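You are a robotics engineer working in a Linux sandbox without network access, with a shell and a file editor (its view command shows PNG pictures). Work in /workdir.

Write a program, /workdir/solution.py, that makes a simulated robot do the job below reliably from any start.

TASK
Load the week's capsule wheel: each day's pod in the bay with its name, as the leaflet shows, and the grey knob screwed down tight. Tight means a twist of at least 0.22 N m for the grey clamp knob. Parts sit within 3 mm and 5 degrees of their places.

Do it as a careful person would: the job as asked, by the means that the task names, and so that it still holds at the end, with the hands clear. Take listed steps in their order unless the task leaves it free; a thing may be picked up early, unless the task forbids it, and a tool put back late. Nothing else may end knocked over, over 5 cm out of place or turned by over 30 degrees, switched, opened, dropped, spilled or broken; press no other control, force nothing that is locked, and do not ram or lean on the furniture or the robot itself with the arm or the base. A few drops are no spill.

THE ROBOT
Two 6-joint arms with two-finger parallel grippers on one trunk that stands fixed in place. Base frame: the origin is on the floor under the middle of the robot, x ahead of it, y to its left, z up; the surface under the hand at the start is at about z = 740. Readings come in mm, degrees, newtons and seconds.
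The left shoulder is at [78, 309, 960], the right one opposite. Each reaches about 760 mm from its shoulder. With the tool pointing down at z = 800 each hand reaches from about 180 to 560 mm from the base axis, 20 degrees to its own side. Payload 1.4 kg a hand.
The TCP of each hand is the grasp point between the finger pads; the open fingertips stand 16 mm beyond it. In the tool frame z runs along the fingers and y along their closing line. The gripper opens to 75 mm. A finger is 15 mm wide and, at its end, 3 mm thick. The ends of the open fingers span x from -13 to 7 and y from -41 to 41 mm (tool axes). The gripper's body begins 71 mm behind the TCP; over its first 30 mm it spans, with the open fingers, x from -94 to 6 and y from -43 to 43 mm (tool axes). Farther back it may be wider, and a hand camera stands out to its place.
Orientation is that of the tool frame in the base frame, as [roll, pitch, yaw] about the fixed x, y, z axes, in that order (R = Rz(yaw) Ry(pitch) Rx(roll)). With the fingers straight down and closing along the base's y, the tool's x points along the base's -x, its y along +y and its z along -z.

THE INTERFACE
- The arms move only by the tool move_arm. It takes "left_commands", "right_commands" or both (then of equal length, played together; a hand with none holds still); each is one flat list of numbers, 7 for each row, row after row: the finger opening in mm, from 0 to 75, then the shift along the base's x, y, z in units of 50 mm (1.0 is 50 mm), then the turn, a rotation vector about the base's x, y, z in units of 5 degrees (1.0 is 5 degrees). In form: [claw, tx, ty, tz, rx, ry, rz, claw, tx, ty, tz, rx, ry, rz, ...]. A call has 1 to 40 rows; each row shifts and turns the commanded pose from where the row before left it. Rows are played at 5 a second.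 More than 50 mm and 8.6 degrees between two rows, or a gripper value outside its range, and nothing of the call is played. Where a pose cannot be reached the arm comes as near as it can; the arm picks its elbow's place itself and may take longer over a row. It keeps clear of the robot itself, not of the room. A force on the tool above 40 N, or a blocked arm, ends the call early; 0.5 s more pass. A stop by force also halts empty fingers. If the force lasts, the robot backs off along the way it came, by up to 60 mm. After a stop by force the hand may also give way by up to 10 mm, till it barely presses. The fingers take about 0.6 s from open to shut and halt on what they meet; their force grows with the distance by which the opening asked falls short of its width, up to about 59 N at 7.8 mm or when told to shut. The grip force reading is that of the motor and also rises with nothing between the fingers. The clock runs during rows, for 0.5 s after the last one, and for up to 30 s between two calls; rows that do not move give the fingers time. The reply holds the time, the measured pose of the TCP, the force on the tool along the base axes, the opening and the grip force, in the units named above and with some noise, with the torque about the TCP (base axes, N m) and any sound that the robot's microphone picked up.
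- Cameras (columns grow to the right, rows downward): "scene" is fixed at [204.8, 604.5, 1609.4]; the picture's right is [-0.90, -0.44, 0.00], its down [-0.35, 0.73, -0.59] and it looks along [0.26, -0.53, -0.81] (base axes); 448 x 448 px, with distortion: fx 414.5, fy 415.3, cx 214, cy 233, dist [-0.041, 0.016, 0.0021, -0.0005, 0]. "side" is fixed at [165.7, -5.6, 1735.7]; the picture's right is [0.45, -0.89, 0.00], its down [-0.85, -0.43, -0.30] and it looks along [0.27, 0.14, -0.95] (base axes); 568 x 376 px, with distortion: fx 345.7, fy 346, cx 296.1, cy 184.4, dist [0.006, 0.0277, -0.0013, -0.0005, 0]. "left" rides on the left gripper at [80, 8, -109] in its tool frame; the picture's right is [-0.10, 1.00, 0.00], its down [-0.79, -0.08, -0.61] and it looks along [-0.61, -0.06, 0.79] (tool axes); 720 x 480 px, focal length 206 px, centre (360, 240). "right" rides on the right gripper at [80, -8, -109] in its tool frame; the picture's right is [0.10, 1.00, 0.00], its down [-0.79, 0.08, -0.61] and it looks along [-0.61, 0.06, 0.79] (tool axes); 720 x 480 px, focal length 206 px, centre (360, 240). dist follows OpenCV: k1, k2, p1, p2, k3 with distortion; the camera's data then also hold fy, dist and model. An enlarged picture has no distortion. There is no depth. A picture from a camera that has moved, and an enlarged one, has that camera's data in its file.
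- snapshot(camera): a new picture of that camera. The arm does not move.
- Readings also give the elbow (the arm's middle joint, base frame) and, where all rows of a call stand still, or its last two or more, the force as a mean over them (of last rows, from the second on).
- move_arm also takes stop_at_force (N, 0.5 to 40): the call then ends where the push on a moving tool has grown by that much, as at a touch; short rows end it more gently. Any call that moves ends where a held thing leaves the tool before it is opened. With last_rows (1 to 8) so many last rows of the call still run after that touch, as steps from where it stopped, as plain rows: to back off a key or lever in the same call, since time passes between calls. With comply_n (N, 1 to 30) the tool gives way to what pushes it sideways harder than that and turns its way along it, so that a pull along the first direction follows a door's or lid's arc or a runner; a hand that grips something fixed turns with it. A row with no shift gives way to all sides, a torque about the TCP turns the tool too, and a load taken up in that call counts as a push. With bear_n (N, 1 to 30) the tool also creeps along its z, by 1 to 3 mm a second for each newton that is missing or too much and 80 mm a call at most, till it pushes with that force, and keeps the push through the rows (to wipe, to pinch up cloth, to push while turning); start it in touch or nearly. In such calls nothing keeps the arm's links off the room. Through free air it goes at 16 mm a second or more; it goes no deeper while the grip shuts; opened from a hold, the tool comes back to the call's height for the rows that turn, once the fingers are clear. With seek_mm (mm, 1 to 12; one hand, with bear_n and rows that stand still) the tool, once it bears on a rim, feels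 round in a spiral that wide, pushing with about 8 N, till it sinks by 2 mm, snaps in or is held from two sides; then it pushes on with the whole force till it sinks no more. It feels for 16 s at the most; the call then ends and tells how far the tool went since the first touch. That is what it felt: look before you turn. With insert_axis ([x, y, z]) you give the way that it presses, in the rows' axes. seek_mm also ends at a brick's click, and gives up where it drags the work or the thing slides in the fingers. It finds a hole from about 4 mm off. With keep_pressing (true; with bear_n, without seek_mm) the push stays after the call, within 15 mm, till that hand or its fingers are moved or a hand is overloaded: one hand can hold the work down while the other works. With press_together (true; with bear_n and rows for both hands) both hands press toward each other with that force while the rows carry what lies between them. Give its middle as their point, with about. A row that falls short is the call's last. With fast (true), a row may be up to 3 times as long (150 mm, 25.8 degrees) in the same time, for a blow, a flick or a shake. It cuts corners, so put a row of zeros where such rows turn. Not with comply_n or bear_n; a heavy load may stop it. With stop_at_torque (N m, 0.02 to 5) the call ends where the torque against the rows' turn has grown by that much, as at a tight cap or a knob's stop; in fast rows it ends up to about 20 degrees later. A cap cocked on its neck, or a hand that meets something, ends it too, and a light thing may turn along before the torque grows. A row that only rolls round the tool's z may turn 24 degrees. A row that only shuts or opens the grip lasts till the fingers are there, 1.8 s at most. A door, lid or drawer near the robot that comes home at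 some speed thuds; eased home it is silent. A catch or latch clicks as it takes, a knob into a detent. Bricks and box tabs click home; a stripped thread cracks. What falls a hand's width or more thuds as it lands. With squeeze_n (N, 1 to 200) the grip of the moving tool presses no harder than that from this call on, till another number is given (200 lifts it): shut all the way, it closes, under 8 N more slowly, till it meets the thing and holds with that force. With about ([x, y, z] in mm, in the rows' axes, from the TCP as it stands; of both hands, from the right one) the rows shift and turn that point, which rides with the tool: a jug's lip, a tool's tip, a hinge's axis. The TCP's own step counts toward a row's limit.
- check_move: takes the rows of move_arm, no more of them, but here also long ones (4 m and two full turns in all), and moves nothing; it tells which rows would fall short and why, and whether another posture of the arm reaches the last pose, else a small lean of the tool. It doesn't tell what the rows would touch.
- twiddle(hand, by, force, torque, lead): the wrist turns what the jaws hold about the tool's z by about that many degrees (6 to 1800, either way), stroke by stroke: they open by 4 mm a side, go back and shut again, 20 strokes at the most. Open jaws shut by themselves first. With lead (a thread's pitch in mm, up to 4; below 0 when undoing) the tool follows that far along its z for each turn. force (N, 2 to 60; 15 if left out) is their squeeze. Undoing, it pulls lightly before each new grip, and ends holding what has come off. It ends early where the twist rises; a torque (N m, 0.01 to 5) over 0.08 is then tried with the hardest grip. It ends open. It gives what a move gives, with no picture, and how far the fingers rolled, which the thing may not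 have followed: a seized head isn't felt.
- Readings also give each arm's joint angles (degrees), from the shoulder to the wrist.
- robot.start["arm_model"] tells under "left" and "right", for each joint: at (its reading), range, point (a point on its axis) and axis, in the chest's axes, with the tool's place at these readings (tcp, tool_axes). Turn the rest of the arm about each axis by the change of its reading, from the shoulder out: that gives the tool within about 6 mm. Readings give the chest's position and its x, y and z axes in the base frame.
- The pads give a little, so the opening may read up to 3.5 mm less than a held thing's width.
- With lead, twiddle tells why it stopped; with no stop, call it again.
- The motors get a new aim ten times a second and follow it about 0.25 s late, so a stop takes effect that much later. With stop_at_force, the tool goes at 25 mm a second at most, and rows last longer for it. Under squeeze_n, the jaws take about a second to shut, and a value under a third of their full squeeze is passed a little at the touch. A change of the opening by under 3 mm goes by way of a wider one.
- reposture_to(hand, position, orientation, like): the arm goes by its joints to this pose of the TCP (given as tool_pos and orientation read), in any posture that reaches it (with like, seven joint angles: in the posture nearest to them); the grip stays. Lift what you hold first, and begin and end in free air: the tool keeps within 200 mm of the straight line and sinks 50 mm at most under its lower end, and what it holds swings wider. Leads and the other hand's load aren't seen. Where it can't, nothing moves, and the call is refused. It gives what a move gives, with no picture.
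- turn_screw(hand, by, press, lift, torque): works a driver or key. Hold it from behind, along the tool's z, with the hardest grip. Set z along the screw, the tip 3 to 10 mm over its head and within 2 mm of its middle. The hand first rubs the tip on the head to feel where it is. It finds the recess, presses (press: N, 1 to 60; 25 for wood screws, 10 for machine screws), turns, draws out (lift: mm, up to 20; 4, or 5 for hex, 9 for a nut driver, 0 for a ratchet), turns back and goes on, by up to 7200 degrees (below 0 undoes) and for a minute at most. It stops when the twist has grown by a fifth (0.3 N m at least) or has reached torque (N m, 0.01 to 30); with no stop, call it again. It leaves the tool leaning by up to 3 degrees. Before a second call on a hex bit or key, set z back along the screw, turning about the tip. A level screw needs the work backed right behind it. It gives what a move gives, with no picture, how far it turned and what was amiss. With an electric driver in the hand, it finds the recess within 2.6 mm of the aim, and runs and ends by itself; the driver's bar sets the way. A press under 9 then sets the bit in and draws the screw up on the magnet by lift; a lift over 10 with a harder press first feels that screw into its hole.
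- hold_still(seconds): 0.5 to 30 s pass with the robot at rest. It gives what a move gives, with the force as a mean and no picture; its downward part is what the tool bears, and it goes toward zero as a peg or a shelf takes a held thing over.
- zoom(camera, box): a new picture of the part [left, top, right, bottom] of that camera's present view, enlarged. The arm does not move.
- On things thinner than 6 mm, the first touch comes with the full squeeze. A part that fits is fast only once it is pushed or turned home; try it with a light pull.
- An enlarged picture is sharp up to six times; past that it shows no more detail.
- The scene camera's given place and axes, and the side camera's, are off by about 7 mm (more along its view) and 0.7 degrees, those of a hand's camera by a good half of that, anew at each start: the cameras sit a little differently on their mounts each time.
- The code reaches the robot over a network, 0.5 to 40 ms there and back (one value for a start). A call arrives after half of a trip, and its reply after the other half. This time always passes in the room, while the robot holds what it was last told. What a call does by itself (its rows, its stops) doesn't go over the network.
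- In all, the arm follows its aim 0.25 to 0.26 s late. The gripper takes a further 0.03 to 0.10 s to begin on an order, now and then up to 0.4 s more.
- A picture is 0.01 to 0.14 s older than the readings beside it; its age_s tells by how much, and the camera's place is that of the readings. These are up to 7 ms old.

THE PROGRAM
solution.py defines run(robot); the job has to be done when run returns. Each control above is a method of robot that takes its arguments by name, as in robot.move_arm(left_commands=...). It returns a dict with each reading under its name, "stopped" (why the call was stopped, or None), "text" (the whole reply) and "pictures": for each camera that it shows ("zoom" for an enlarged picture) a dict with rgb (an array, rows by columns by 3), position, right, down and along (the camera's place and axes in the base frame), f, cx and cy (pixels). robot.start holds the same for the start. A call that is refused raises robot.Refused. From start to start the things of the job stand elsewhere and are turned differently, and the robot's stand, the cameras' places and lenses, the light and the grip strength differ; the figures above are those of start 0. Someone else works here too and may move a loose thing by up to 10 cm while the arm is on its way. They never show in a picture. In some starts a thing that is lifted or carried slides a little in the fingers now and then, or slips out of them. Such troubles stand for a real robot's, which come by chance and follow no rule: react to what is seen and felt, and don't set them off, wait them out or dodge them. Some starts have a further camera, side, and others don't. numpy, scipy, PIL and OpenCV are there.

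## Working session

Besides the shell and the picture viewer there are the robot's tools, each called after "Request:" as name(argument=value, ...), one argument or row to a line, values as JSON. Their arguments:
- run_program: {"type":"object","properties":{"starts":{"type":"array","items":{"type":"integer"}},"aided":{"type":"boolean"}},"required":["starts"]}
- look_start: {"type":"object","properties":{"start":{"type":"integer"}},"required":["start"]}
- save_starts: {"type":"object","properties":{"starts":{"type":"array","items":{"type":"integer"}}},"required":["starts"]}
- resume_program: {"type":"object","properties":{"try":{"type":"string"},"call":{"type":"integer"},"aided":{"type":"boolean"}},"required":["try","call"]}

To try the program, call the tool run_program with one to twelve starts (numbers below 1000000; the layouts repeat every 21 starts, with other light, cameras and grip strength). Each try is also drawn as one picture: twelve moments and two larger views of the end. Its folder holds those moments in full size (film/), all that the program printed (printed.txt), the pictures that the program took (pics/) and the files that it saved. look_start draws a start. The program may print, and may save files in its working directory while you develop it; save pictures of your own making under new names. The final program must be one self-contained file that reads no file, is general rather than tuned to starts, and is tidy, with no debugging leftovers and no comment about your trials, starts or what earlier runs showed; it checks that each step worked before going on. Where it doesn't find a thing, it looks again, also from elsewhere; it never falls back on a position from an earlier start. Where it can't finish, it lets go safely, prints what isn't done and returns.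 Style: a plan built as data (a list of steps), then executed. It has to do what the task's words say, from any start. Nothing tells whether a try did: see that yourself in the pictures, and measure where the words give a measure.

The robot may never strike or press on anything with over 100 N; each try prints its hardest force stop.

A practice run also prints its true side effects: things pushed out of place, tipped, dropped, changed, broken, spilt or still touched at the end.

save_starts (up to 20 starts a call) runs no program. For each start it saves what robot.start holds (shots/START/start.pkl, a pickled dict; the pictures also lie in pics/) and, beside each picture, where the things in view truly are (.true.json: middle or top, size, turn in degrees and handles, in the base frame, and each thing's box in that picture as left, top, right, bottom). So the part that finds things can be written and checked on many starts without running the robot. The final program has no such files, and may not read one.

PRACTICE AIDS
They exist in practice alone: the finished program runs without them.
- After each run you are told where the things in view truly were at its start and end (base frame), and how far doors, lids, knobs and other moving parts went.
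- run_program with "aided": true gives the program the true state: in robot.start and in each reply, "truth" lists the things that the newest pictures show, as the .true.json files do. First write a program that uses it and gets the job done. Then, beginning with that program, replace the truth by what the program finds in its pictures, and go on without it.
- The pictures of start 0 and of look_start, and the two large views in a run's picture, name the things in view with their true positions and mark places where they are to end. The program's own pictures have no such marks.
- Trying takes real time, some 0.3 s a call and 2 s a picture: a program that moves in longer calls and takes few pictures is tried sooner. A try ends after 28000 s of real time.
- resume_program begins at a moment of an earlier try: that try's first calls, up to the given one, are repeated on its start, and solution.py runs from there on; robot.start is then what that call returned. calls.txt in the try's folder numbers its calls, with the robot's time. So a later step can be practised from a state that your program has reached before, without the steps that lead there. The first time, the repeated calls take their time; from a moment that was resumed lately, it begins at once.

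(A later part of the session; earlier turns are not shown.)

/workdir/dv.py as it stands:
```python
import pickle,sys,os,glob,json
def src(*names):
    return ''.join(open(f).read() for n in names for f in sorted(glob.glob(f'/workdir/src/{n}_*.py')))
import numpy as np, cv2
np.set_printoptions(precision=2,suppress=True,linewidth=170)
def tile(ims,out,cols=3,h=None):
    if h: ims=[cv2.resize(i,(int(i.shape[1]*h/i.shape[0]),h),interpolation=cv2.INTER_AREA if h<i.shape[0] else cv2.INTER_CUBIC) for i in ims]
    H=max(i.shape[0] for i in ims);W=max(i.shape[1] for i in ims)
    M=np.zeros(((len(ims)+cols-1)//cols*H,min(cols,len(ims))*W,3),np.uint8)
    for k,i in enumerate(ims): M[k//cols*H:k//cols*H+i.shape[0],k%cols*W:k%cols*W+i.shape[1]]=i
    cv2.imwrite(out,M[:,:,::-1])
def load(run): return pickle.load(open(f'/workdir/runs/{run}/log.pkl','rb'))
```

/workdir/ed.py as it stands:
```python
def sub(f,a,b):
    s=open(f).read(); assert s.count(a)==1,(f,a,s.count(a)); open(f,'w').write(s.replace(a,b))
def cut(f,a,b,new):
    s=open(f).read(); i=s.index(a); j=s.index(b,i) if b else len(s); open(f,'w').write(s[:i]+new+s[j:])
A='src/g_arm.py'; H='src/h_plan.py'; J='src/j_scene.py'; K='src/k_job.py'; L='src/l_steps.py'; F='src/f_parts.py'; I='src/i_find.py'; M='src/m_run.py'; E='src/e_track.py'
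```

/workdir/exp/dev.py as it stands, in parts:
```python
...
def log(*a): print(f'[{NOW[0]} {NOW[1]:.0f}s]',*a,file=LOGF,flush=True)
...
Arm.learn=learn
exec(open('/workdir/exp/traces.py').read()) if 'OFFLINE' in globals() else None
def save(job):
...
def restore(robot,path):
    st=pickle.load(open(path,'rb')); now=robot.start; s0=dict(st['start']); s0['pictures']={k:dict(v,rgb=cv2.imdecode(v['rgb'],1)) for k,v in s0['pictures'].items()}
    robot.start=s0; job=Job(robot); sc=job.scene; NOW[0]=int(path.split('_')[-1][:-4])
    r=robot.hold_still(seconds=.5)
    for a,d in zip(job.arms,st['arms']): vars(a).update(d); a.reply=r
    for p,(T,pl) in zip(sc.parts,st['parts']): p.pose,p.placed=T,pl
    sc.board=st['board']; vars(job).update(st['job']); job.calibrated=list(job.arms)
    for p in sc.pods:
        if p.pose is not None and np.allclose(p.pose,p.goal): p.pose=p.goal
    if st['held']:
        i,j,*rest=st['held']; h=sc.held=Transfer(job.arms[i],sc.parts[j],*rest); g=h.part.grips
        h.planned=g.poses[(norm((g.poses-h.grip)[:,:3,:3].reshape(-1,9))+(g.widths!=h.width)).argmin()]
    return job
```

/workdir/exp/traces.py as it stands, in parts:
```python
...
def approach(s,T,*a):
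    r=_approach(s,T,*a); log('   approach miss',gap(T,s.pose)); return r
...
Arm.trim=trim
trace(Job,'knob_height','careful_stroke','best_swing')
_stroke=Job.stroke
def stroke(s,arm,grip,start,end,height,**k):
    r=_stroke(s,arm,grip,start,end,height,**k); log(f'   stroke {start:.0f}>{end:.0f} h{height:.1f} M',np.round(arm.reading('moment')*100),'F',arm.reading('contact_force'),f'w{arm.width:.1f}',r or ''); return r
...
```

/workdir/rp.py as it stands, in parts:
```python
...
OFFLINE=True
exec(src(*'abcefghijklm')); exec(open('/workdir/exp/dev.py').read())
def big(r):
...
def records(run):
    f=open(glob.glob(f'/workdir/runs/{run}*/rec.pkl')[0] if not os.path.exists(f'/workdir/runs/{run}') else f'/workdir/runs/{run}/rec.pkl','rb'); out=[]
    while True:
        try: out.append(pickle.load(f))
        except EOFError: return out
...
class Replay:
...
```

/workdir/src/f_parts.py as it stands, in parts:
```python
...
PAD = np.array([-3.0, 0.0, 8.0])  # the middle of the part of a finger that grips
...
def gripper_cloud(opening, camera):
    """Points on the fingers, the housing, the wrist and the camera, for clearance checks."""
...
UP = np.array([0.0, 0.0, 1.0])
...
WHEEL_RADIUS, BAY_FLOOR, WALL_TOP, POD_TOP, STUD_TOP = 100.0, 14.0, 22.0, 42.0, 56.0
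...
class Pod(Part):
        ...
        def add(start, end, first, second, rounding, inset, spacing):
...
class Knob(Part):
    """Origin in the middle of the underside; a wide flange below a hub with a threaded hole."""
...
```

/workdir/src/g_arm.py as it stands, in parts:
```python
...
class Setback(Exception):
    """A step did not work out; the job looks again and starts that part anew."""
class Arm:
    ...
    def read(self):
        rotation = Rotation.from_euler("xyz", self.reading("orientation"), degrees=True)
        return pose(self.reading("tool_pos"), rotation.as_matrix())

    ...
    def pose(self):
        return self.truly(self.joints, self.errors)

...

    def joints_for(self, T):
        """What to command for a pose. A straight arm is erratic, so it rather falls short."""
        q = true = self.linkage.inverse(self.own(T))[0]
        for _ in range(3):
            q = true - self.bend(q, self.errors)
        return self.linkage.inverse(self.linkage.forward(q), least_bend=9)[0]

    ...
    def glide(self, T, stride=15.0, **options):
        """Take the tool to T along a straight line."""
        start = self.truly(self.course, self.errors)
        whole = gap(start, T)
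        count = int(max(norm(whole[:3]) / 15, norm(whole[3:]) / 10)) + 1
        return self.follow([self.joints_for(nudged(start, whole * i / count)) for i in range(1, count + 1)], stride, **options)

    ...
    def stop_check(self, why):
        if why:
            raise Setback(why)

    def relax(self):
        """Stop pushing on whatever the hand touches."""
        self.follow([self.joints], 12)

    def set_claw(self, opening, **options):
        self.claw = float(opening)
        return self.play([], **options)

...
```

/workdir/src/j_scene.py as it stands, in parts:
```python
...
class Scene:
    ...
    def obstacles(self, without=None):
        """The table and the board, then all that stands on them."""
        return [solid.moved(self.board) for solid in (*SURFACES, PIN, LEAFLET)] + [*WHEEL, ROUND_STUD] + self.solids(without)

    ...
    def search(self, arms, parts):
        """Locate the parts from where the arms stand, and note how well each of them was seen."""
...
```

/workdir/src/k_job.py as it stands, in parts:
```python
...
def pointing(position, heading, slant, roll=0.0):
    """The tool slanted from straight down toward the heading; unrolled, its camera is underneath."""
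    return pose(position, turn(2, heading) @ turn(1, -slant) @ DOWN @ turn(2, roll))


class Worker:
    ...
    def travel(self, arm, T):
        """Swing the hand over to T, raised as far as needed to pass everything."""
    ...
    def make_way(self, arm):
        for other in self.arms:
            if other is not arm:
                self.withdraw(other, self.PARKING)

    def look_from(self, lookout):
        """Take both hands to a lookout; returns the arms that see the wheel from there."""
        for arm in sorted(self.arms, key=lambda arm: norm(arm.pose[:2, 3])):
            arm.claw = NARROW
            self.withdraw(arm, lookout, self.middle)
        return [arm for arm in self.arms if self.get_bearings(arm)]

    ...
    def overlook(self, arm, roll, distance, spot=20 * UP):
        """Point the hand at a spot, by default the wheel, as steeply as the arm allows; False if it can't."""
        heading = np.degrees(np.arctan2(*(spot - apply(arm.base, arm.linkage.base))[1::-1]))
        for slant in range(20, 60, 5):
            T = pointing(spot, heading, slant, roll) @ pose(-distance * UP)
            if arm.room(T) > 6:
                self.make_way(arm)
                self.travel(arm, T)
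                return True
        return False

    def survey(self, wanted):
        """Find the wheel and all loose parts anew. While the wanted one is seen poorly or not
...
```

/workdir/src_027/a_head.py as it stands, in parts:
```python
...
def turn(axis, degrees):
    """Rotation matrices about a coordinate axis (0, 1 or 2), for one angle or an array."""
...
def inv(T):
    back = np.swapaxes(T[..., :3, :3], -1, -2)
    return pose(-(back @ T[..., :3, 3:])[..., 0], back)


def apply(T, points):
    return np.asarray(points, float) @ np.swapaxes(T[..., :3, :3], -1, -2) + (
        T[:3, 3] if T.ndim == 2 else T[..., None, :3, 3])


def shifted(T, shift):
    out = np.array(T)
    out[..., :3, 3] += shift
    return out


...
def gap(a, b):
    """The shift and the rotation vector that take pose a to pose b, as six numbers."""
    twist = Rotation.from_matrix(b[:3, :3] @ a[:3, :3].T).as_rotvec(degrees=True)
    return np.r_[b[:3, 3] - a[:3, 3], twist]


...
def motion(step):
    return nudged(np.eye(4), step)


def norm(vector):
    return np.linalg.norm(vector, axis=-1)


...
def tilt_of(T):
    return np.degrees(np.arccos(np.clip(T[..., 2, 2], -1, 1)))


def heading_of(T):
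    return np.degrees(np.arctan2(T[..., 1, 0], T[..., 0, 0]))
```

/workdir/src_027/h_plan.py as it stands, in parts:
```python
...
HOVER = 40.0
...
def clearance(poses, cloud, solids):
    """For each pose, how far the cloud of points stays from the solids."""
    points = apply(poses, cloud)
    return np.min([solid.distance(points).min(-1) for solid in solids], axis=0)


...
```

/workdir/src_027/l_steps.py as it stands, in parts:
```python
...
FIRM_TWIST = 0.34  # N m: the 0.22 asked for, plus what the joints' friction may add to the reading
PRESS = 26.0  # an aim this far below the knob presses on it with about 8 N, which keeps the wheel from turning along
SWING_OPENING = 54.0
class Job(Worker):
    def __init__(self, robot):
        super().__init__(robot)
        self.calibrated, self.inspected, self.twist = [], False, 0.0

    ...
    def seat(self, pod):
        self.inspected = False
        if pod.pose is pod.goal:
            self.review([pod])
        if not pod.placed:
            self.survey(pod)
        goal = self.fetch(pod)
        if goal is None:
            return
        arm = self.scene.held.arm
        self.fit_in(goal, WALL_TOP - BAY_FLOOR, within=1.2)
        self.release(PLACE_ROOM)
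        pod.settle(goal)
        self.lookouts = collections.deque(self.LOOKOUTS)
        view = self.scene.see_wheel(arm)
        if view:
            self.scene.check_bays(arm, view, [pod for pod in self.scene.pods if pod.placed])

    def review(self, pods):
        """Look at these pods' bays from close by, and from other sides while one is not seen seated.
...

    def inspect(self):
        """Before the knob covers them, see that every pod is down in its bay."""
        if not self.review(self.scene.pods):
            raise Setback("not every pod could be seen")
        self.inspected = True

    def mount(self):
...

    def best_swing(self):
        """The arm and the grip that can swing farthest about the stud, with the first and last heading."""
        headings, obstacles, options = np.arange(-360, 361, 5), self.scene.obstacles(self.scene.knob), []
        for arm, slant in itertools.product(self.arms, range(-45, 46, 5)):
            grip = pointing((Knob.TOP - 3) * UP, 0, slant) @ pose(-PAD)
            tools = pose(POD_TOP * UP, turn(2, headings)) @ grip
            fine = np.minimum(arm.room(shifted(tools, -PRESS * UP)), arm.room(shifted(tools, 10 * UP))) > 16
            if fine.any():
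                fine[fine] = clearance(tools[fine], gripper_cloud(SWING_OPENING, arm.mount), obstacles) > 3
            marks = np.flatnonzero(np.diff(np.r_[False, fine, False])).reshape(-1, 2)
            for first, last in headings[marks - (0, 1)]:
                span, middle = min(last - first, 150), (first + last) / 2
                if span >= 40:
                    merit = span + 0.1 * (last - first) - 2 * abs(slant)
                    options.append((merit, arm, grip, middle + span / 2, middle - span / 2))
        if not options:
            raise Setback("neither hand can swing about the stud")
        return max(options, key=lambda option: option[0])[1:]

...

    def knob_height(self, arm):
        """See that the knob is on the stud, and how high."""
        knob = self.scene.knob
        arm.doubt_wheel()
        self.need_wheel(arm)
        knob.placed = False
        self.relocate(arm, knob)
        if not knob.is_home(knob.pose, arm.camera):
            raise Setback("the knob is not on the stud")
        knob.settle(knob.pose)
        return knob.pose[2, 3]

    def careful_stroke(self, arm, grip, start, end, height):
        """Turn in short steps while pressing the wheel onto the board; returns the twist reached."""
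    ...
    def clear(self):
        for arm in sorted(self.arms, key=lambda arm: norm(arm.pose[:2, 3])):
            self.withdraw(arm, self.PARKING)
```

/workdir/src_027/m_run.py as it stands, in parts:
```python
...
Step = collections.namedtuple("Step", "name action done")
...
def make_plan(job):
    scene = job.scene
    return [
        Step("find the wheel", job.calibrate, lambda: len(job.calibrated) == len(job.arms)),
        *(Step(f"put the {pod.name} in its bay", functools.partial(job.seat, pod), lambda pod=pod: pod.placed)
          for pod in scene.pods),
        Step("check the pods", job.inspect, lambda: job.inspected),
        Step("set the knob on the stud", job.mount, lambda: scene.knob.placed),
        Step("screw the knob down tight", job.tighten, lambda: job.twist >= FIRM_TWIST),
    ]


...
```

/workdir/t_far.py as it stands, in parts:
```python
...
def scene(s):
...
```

View /workdir/v/a.png

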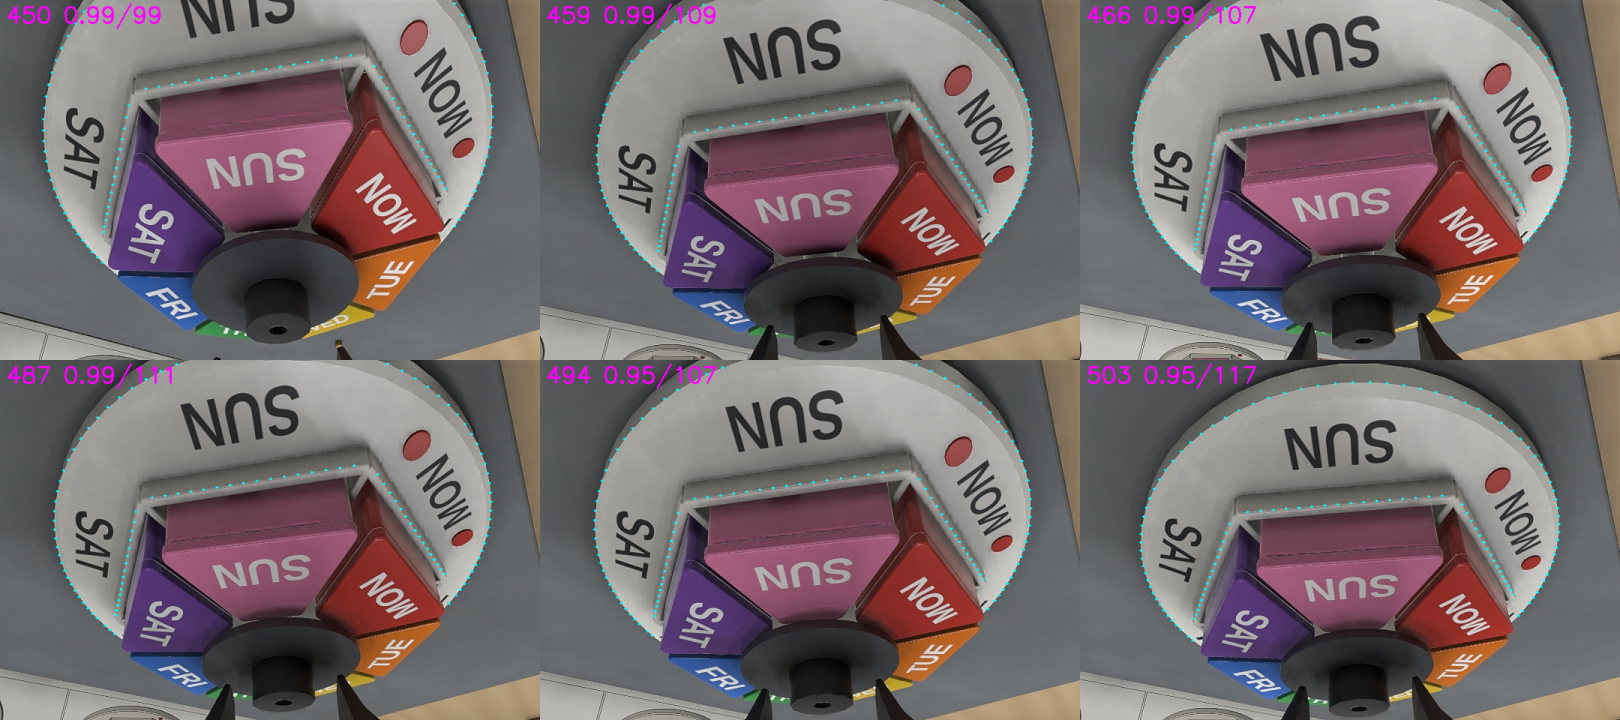

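```bash
cd /workdir; python - <<'EOF'
from ed import *
cut(L,"    def best_swing","    def knob_height",'''    def swing_range(self, arm, grip):
        """The first and the last heading of the longest swing about the stud in this grip. A slanted
        hand on a nearly straight arm would push the wheel about, so it is given more room."""
        headings = arm.heading_to(0 * UP) + np.arange(-130, 131, 5)
        tools = pose(POD_TOP * UP, turn(2, headings)) @ grip
        room = np.minimum(arm.room(shifted(tools, -PRESS * UP)), arm.room(shifted(tools, 10 * UP)))
        free = clearance(tools, gripper_cloud(SWING_OPENING, arm.mount), self.scene.obstacles(self.scene.knob))
        fine = (room > 16 + (180 - tilt_of(grip)) / 2) & (free > 3)
        runs = headings[np.flatnonzero(np.diff(np.r_[False, fine, False])).reshape(-1, 2) - (0, 1)]
        first, last = max(runs, key=np.ptp, default=(0, 0))
        return (first + last) / 2 + min(last - first, 150) * np.array([0.5, -0.5])

    def best_swing(self):
        """The arm and the grip that swing far about the stud with little slant."""
        options = []
        for arm, slant in itertools.product(self.arms, range(-45, 46, 5)):
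            grip = pointing((Knob.TOP - 3) * UP, 0, slant) @ pose(-PAD)
            span = np.ptp(self.swing_range(arm, grip))
            if span >= 50:
                options.append((span - 3 * abs(slant), arm, grip))
        if not options:
            raise Setback("neither hand can swing about the stud")
        return max(options, key=lambda option: option[0])[1:]

    def tighten(self):
        """Run the knob down stroke by stroke, with a new grip each time, till it is tight."""
        seeing = self.look_from(self.lookouts[0])
        arm, grip = self.best_swing()
        if arm not in seeing:
            raise Setback("the wheel is not where it was")
        start, end = self.swing_range(arm, grip)
        at_start = lambda height: pose(height * UP, turn(2, start))
        self.make_way(arm)
        arm.claw = SWING_OPENING
        self.travel(arm, at_start(self.scene.knob.pose[2, 3] + 30) @ grip)
        careful, twist = False, 0.0
        for _ in range(int(4000 / (start - end))):
            height = self.knob_height(arm)
            if norm(gap(arm.pose, at_start(height) @ grip)[:3]) > 4:
                arm.approach(at_start(height) @ grip, 20 * UP)
            arm.stop_check(arm.set_claw(0))
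            if abs(arm.width - 2 * Knob.HUB) > 4:
                raise Setback("the fingers did not close on the knob")
            taken = inv(at_start(height)) @ arm.pose
            if careful or height < POD_TOP + 0.8:
                careful, twist = False, self.careful_stroke(arm, taken, start, end, height)
            else:
                careful = bool(self.stroke(arm, taken, start, end, height - 0.6 * PRESS, stop_at_torque=0.3))
            arm.relax()
            arm.set_claw(SWING_OPENING)
            if twist >= FIRM_TWIST:
                if height > POD_TOP + 2:
                    raise Setback("the knob binds before it is down on the pods")
                self.twist = twist
                arm.glide(shifted(arm.pose, HOVER * UP), 10)
                return
            start, end = self.swing_range(arm, grip)
            if start - end < 40:
                raise Setback("the wheel has crept out of easy reach")
            reached = end + heading_of(arm.pose @ inv(pose(rotation=turn(2, end)) @ grip))
            arm.stop_check(self.stroke(arm, grip, reached, start, height + 1))
        raise Setback("the knob does not come tight")

''')
sub(A,'''    def joints_for(self, T):''','''    def heading_to(self, spot):
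        """The direction from the shoulder to a spot."""
        shoulder = apply(motion(self.errors[self.BASE]) @ self.base, self.linkage.base)
        return np.degrees(np.arctan2(*(spot - shoulder)[1::-1]))

    def joints_for(self, T):''')
sub(K,'''        heading = np.degrees(np.arctan2(*(spot - apply(arm.base, arm.linkage.base))[1::-1]))
        for slant in range(20, 60, 5):
            T = pointing(spot, heading, slant, roll)''','''        for slant in range(20, 60, 5):
            T = pointing(spot, arm.heading_to(spot), slant, roll)''')
sub(L,"self.calibrated, self.inspected, self.twist = [], False, 0.0","self.calibrated, self.inspected, self.twist = [], set(), 0.0")
sub(L,'''        self.inspected = False
        if pod.pose is pod.goal:
            self.review([pod])
        if not pod.placed:
            self.survey(pod)
''','''        self.inspected.clear()
        if pod.pose is pod.goal:
            self.review([pod])
        if pod.placed:
            return
        if self.scene.knob.placed:
            raise Setback("the knob is in the way")
        self.survey(pod)
''')
sub(L,'''    def inspect(self):
        """Before the knob covers them, see that every pod is down in its bay."""
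        if not self.review(self.scene.pods):
            raise Setback("not every pod could be seen")
        self.inspected = True
''','''    def inspect(self, state):
        """See that every pod is down in its bay."""
        if not self.review(self.scene.pods):
            raise Setback("not every pod could be seen")
        self.inspected.add(state)
''')
sub(M,'''        Step("check the pods", job.inspect, lambda: job.inspected),
''','''        Step("check the pods", functools.partial(job.inspect, "open"), lambda: "open" in job.inspected),
''')
sub(M,'''job.twist >= FIRM_TWIST),
''','''job.twist >= FIRM_TWIST),
        Step("check the clamped pods", functools.partial(job.inspect, "clamped"), lambda: "clamped" in job.inspected),
''')
sub('exp/dev.py',"vars(job).update(st['job']);","vars(job).update(st['job']); job.inspected={'open'};")
sub('exp/traces.py',"'careful_stroke','best_swing')","'careful_stroke','best_swing','review')")
EOF
cat > t16.py <<'EOF'
from rp import *
import rp,re,time
rp.log=lambda *a:None
np.set_printoptions(precision=0)
for runname in sys.argv[1:]:
    n=int(re.search(r'\[(\d+) \d+s\] > tighten',open(f'runs/{runname}/log.txt').read())[1])
    rec=records(runname); R=Replay(rec)
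    R.last=max(j for j in range(n+1) if rec[j][0] not in('zoom','snapshot')); R.i=n; R.hold_still=lambda seconds: rec[R.last][2]
    job=restore(R,f'runs/{runname}/state_{n}.pkl'); t=time.time()
    arm,grip=job.best_swing(); a,b=job.swing_range(arm,grip); 
    q=np.array([arm.joints_for(T@grip) for T in pose(45*UP,turn(2,np.linspace(a,b,5)))]).T
    print(runname,arm.side,round(a),round(b),'span',round(a-b),'slant',round(180-tilt_of(grip)),'elbow',q[2],'pitch',q[3],'roll',q[5][[0,-1]],round(time.time()-t,1))
EOF
python t16.py $(cd runs; ls -d 027_*) 025_start1 024_start9 025_start2 025_start11
```

```text
027_start14 right 91 -14 span 105 slant 25 elbow [55. 66. 70. 67. 57.] pitch [51. 37. 32. 36. 48.] roll [-57.  49.] 0.4
027_start15 left 52 -98 span 150 slant 5 elbow [62. 56. 54. 56. 61.] pitch [62. 62. 62. 62. 63.] roll [-73.  71.] 0.4
027_start16 left 51 -99 span 150 slant 5 elbow [62. 56. 54. 56. 62.] pitch [61. 61. 62. 61. 61.] roll [-73.  71.] 0.5
027_start17 left 49 -81 span 130 slant 15 elbow [51. 58. 60. 58. 52.] pitch [63. 53. 50. 53. 63.] roll [-65.  65.] 0.5
027_start18 left 22 -83 span 105 slant 15 elbow [53. 57. 58. 56. 52.] pitch [62. 55. 54. 56. 63.] roll [-49.  55.] 0.5
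027_start20 left 42 -83 span 125 slant 10 elbow [56. 57. 57. 56. 56.] pitch [65. 61. 60. 61. 65.] roll [-62.  60.] 0.5
027_start21 left 29 -66 span 95 slant 25 elbow [54. 64. 68. 65. 56.] pitch [55. 43. 39. 41. 52.] roll [-49.  46.] 0.4
027_start24 left 24 -76 span 100 slant 35 elbow [59. 75. 79. 75. 59.] pitch [44. 26. 21. 26. 44.] roll [-48.  52.] 0.5
027_start27 left 57 -93 span 150 slant 5 elbow [62. 55. 53. 55. 61.] pitch [66. 66. 67. 67. 66.] roll [-73.  71.] 0.5
027_start29 left 34 -76 span 110 slant 20 elbow [54. 62. 65. 62. 53.] pitch [56. 45. 41. 45. 56.] roll [-54.  57.] 0.5
027_start31 left 63 -87 span 150 slant 0 elbow [73. 63. 59. 63. 73.] pitch [58. 62. 65. 63. 58.] roll [-70.  70.] 0.5
027_start34 left 52 -98 span 150 slant 10 elbow [59. 59. 59. 59. 58.] pitch [65. 60. 58. 60. 65.] roll [-72.  75.] 0.5
025_start1 left 51 -99 span 150 slant 5 elbow [64. 59. 57. 59. 64.] pitch [59. 59. 59. 59. 59.] roll [-73.  71.] 0.5
024_start9 left 55 -75 span 130 slant 15 elbow [56. 61. 63. 61. 56.] pitch [62. 53. 50. 53. 62.] roll [-66.  64.] 0.5
025_start2 left 58 -92 span 150 slant 5 elbow [62. 56. 53. 55. 61.] pitch [66. 66. 67. 67. 67.] roll [-72.  72.] 0.5
025_start11 left 32 -93 span 125 slant 15 elbow [54. 60. 62. 60. 54.] pitch [62. 53. 50. 54. 63.] roll [-60.  65.] 0.5
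```

```bash
cd /workdir; ls; wc -l src/*; cat build.sh; cat mk.py
```

```text
build.sh
cal1.py
cal2.py
cal3.py
cal4.py
cal5.py
cal6.py
col1.py
dv.py
ed.py
exp
fit1.py
inhand.pkl
mk.py
mont.py
pics
rp.py
runs
shots
solution.py
src
src_024
src_025
src_027
src_old
start0
t1.py
t10.py
t11.py
t12.py
t13.py
t14.py
t15.py
t16.py
t17.py
t18.py
t19.py
t2.py
t20.py
t21.py
t22.py
t23.py
t24.py
t3.py
t4.py
t5.py
t6.py
t7.py
t8.py
t9.py
t_far.py
t_fr.py
t_kin.py
t_plan.py
t_rep.py
tab.py
v
   84 src/a_head.py
   64 src/b_kin.py
   47 src/c_solid.py
  170 src/e_track.py
  230 src/f_parts.py
  219 src/g_arm.py
  154 src/h_plan.py
  194 src/i_find.py
  144 src/j_scene.py
  242 src/k_job.py
  207 src/l_steps.py
   34 src/m_run.py
 1789 total
#!/bin/bash
cd /workdir; python mk.py a,b,c,e,f,g,h,i,j,k,l,m "$@" dev traces tail; python -c "import ast;ast.parse(open('solution.py').read())"
import sys
from dv import src
open('/workdir/solution.py','w').write(src(*sys.argv[1].split(','))+''.join(open(f'/workdir/exp/{f}.py').read() for f in sys.argv[2:]))
```

```bash
cd /workdir; cat src/l_steps.py src/m_run.py
```

```text
# ---------------------------------------------------------------- the steps of the job

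FIRM_TWIST = 0.34  # N m: the 0.22 asked for, plus what the joints' friction may add to the reading
PRESS = 26.0  # an aim this far below the knob presses on it with about 8 N, which keeps the wheel from turning along
SWING_OPENING = 54.0


class Job(Worker):
    def __init__(self, robot):
        super().__init__(robot)
        self.calibrated, self.inspected, self.twist = [], set(), 0.0

    def calibrate(self):
        """Let each arm find the wheel and see it from several postures."""
        for arm in self.arms:
            if arm in self.calibrated:
                continue
            self.make_way(arm)
            for lookout in self.LOOKOUTS:
                self.withdraw(arm, lookout, self.middle)
                if not arm.knows_mount:
                    arm.find_fingers(arm.snapshot())
                if self.scene.find_wheel(arm) is not None:
                    break
            else:
                raise Setback("the wheel is nowhere to be seen")
            self.middle = inv(arm.base)[1, 3]
            for roll, distance in ((0, 200), (60, 160), (-60, 130)):
                if self.overlook(arm, roll, distance):
                    self.scene.see_wheel(arm)
            self.calibrated.append(arm)

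    def fetch(self, part):
        """Get the part into a grip in which it can go to its goal, standing it down to change
        grips. Returns that goal, or None if the part turns out to be there already."""
        for _ in range(10):
            if part.placed:
                return None
            transfer = self.plan(part) or self.plan_clearing(part)
            if not self.pick(transfer):
                continue
            onward = self.plan(transfer.part, home=transfer.part is part)
            if onward is None:
                raise Setback(f"there is no way to put the {transfer.part.name} down")
            if onward.final:
                return onward.target
            self.stand(onward.target)
            self.survey(part)
        raise Setback(f"the {part.name} could not be brought to the wheel")

    def plan_clearing(self, part):
        """A transfer that takes a close neighbour out of the way."""
        for other in self.scene.parts:
            if other is not part and not other.placed and other.pose is not None \
                    and norm(other.pose[:3, 3] - part.pose[:3, 3]) < 120:
                transfer = self.plan(other, home=False)
                if transfer:
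                    return transfer
        raise Setback(f"there is no way to take hold of the {part.name}")

    def seat(self, pod):
        self.inspected.clear()
        if pod.pose is pod.goal:
            self.review([pod])
        if pod.placed:
            return
        if self.scene.knob.placed:
            raise Setback("the knob is in the way")
        self.survey(pod)
        goal = self.fetch(pod)
        if goal is None:
            return
        arm = self.scene.held.arm
        self.fit_in(goal, WALL_TOP - BAY_FLOOR, within=1.2)
        self.release(PLACE_ROOM)
        pod.settle(goal)
        self.lookouts = collections.deque(self.LOOKOUTS)
        view = self.scene.see_wheel(arm)
        if view:
            self.scene.check_bays(arm, view, [pod for pod in self.scene.pods if pod.placed])

    def review(self, pods):
        """Look at these pods' bays from close by, and from other sides while one is not seen seated.
        Returns whether all of them came into view."""
        unseen = set(pods)
        for roll, arm in itertools.product((0, 60, -60), sorted(self.arms, key=lambda arm: norm(arm.pose[:2, 3]))):
            doubtful = [pod for pod in pods if pod in unseen or not pod.placed]
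            if doubtful and (view := self.overlook(arm, roll, 120) and self.scene.see_wheel(arm)):
                unseen -= set(self.scene.check_bays(arm, view, doubtful))
        return not unseen

    def inspect(self, state):
        """See that every pod is down in its bay."""
        if not self.review(self.scene.pods):
            raise Setback("not every pod could be seen")
        self.inspected.add(state)

    def mount(self):
        knob, pods = self.scene.knob, self.scene.pods
        self.survey(knob)
        self.review([pod for pod in pods if not pod.placed])
        if not all(pod.placed for pod in pods):
            raise Setback("a pod has come out of its bay")
        goal = self.fetch(knob)
        if goal is None:
            return
        held, arm = self.scene.held, self.scene.held.arm
        self.fit_in(shifted(goal, -Knob.LEAD_IN * UP), Knob.LEAD_IN, within=0.8)
        self.stroke(arm, held.grip, heading_of(goal), heading_of(goal) - FIRST_TURN, held.place[2, 3] - 7)
        self.release(PICK_ROOM)
        knob.settle(knob.pose)

    def stroke(self, arm, grip, start, end, height, **options):
        """Swing a hand that is round the knob's hub about the stud, from one heading to another."""
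        headings = np.linspace(start, end, int(abs(end - start) / 8) + 2)
        return arm.follow([arm.joints_for(T @ grip) for T in pose(height * UP, turn(2, headings))], 20, **options)

    def swing_range(self, arm, grip):
        """The first and the last heading of the longest swing about the stud in this grip. A slanted
        hand on a nearly straight arm would push the wheel about, so it is given more room."""
        headings = arm.heading_to(0 * UP) + np.arange(-130, 131, 5)
        tools = pose(POD_TOP * UP, turn(2, headings)) @ grip
        room = np.minimum(arm.room(shifted(tools, -PRESS * UP)), arm.room(shifted(tools, 10 * UP)))
        free = clearance(tools, gripper_cloud(SWING_OPENING, arm.mount), self.scene.obstacles(self.scene.knob))
        fine = (room > 16 + (180 - tilt_of(grip)) / 2) & (free > 3)
        runs = headings[np.flatnonzero(np.diff(np.r_[False, fine, False])).reshape(-1, 2) - (0, 1)]
        first, last = max(runs, key=np.ptp, default=(0, 0))
        return (first + last) / 2 + min(last - first, 150) * np.array([0.5, -0.5])

    def best_swing(self):
        """The arm and the grip that swing far about the stud with little slant."""
        options = []
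        for arm, slant in itertools.product(self.arms, range(-45, 46, 5)):
            grip = pointing((Knob.TOP - 3) * UP, 0, slant) @ pose(-PAD)
            span = np.ptp(self.swing_range(arm, grip))
            if span >= 50:
                options.append((span - 3 * abs(slant), arm, grip))
        if not options:
            raise Setback("neither hand can swing about the stud")
        return max(options, key=lambda option: option[0])[1:]

    def tighten(self):
        """Run the knob down stroke by stroke, with a new grip each time, till it is tight."""
        seeing = self.look_from(self.lookouts[0])
        arm, grip = self.best_swing()
        if arm not in seeing:
            raise Setback("the wheel is not where it was")
        start, end = self.swing_range(arm, grip)
        at_start = lambda height: pose(height * UP, turn(2, start))
        self.make_way(arm)
        arm.claw = SWING_OPENING
        self.travel(arm, at_start(self.scene.knob.pose[2, 3] + 30) @ grip)
        careful, twist = False, 0.0
        for _ in range(int(4000 / (start - end))):
            height = self.knob_height(arm)
            if norm(gap(arm.pose, at_start(height) @ grip)[:3]) > 4:
                arm.approach(at_start(height) @ grip, 20 * UP)
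            arm.stop_check(arm.set_claw(0))
            if abs(arm.width - 2 * Knob.HUB) > 4:
                raise Setback("the fingers did not close on the knob")
            taken = inv(at_start(height)) @ arm.pose
            if careful or height < POD_TOP + 0.8:
                careful, twist = False, self.careful_stroke(arm, taken, start, end, height)
            else:
                careful = bool(self.stroke(arm, taken, start, end, height - 0.6 * PRESS, stop_at_torque=0.3))
            arm.relax()
            arm.set_claw(SWING_OPENING)
            if twist >= FIRM_TWIST:
                if height > POD_TOP + 2:
                    raise Setback("the knob binds before it is down on the pods")
                self.twist = twist
                arm.glide(shifted(arm.pose, HOVER * UP), 10)
                return
            start, end = self.swing_range(arm, grip)
            if start - end < 40:
                raise Setback("the wheel has crept out of easy reach")
            reached = end + heading_of(arm.pose @ inv(pose(rotation=turn(2, end)) @ grip))
            arm.stop_check(self.stroke(arm, grip, reached, start, height + 1))
        raise Setback("the knob does not come tight")

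    def knob_height(self, arm):
        """See that the knob is on the stud, and how high."""
        knob = self.scene.knob
        arm.doubt_wheel()
        self.need_wheel(arm)
        knob.placed = False
        self.relocate(arm, knob)
        if not knob.is_home(knob.pose, arm.camera):
            raise Setback("the knob is not on the stud")
        knob.settle(knob.pose)
        return knob.pose[2, 3]

    def careful_stroke(self, arm, grip, start, end, height):
        """Turn in short steps while pressing the wheel onto the board; returns the twist reached."""
        headings, twists = np.arange(start, end - 1, -5), [0.0]
        for here, there in zip(headings, headings[1:]):
            arm.stop_check(self.stroke(arm, grip, here, there, height - PRESS))
            twists.append(arm.reading("moment")[2])
            if min(twists[-2:]) > 1.25 * FIRM_TWIST or min(twists[-4:]) > FIRM_TWIST:
                return min(twists[-2:])
        return 0.0

    def clear(self):
        for arm in sorted(self.arms, key=lambda arm: norm(arm.pose[:2, 3])):
            self.withdraw(arm, self.PARKING)


# ---------------------------------------------------------------- the plan

Step = collections.namedtuple("Step", "name action done")
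ATTEMPTS = 7  # for each step


def make_plan(job):
    scene = job.scene
    return [
        Step("find the wheel", job.calibrate, lambda: len(job.calibrated) == len(job.arms)),
        *(Step(f"put the {pod.name} in its bay", functools.partial(job.seat, pod), lambda pod=pod: pod.placed)
          for pod in scene.pods),
        Step("check the pods", functools.partial(job.inspect, "open"), lambda: "open" in job.inspected),
        Step("set the knob on the stud", job.mount, lambda: scene.knob.placed),
        Step("screw the knob down tight", job.tighten, lambda: job.twist >= FIRM_TWIST),
        Step("check the clamped pods", functools.partial(job.inspect, "clamped"), lambda: "clamped" in job.inspected),
    ]


def run(robot):
    """Always works on the first step that is not done, so that one which came undone is done again."""
    job = Job(robot)
    plan, attempts = make_plan(job), collections.Counter()
    while (step := next((step for step in plan if not step.done()), None)) and attempts[step.name] < ATTEMPTS:
        attempts[step.name] += 1
        try:
            step.action()
        except (Setback, robot.Refused) as trouble:
            print(f"Setback in '{step.name}': {trouble}")
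            job.recover()
    with contextlib.suppress(Setback):
        job.clear()
    undone = [step.name for step in plan if not step.done()]
    print("Not done: " + "; ".join(undone) if undone else "The wheel is loaded and the knob is tight.")
```

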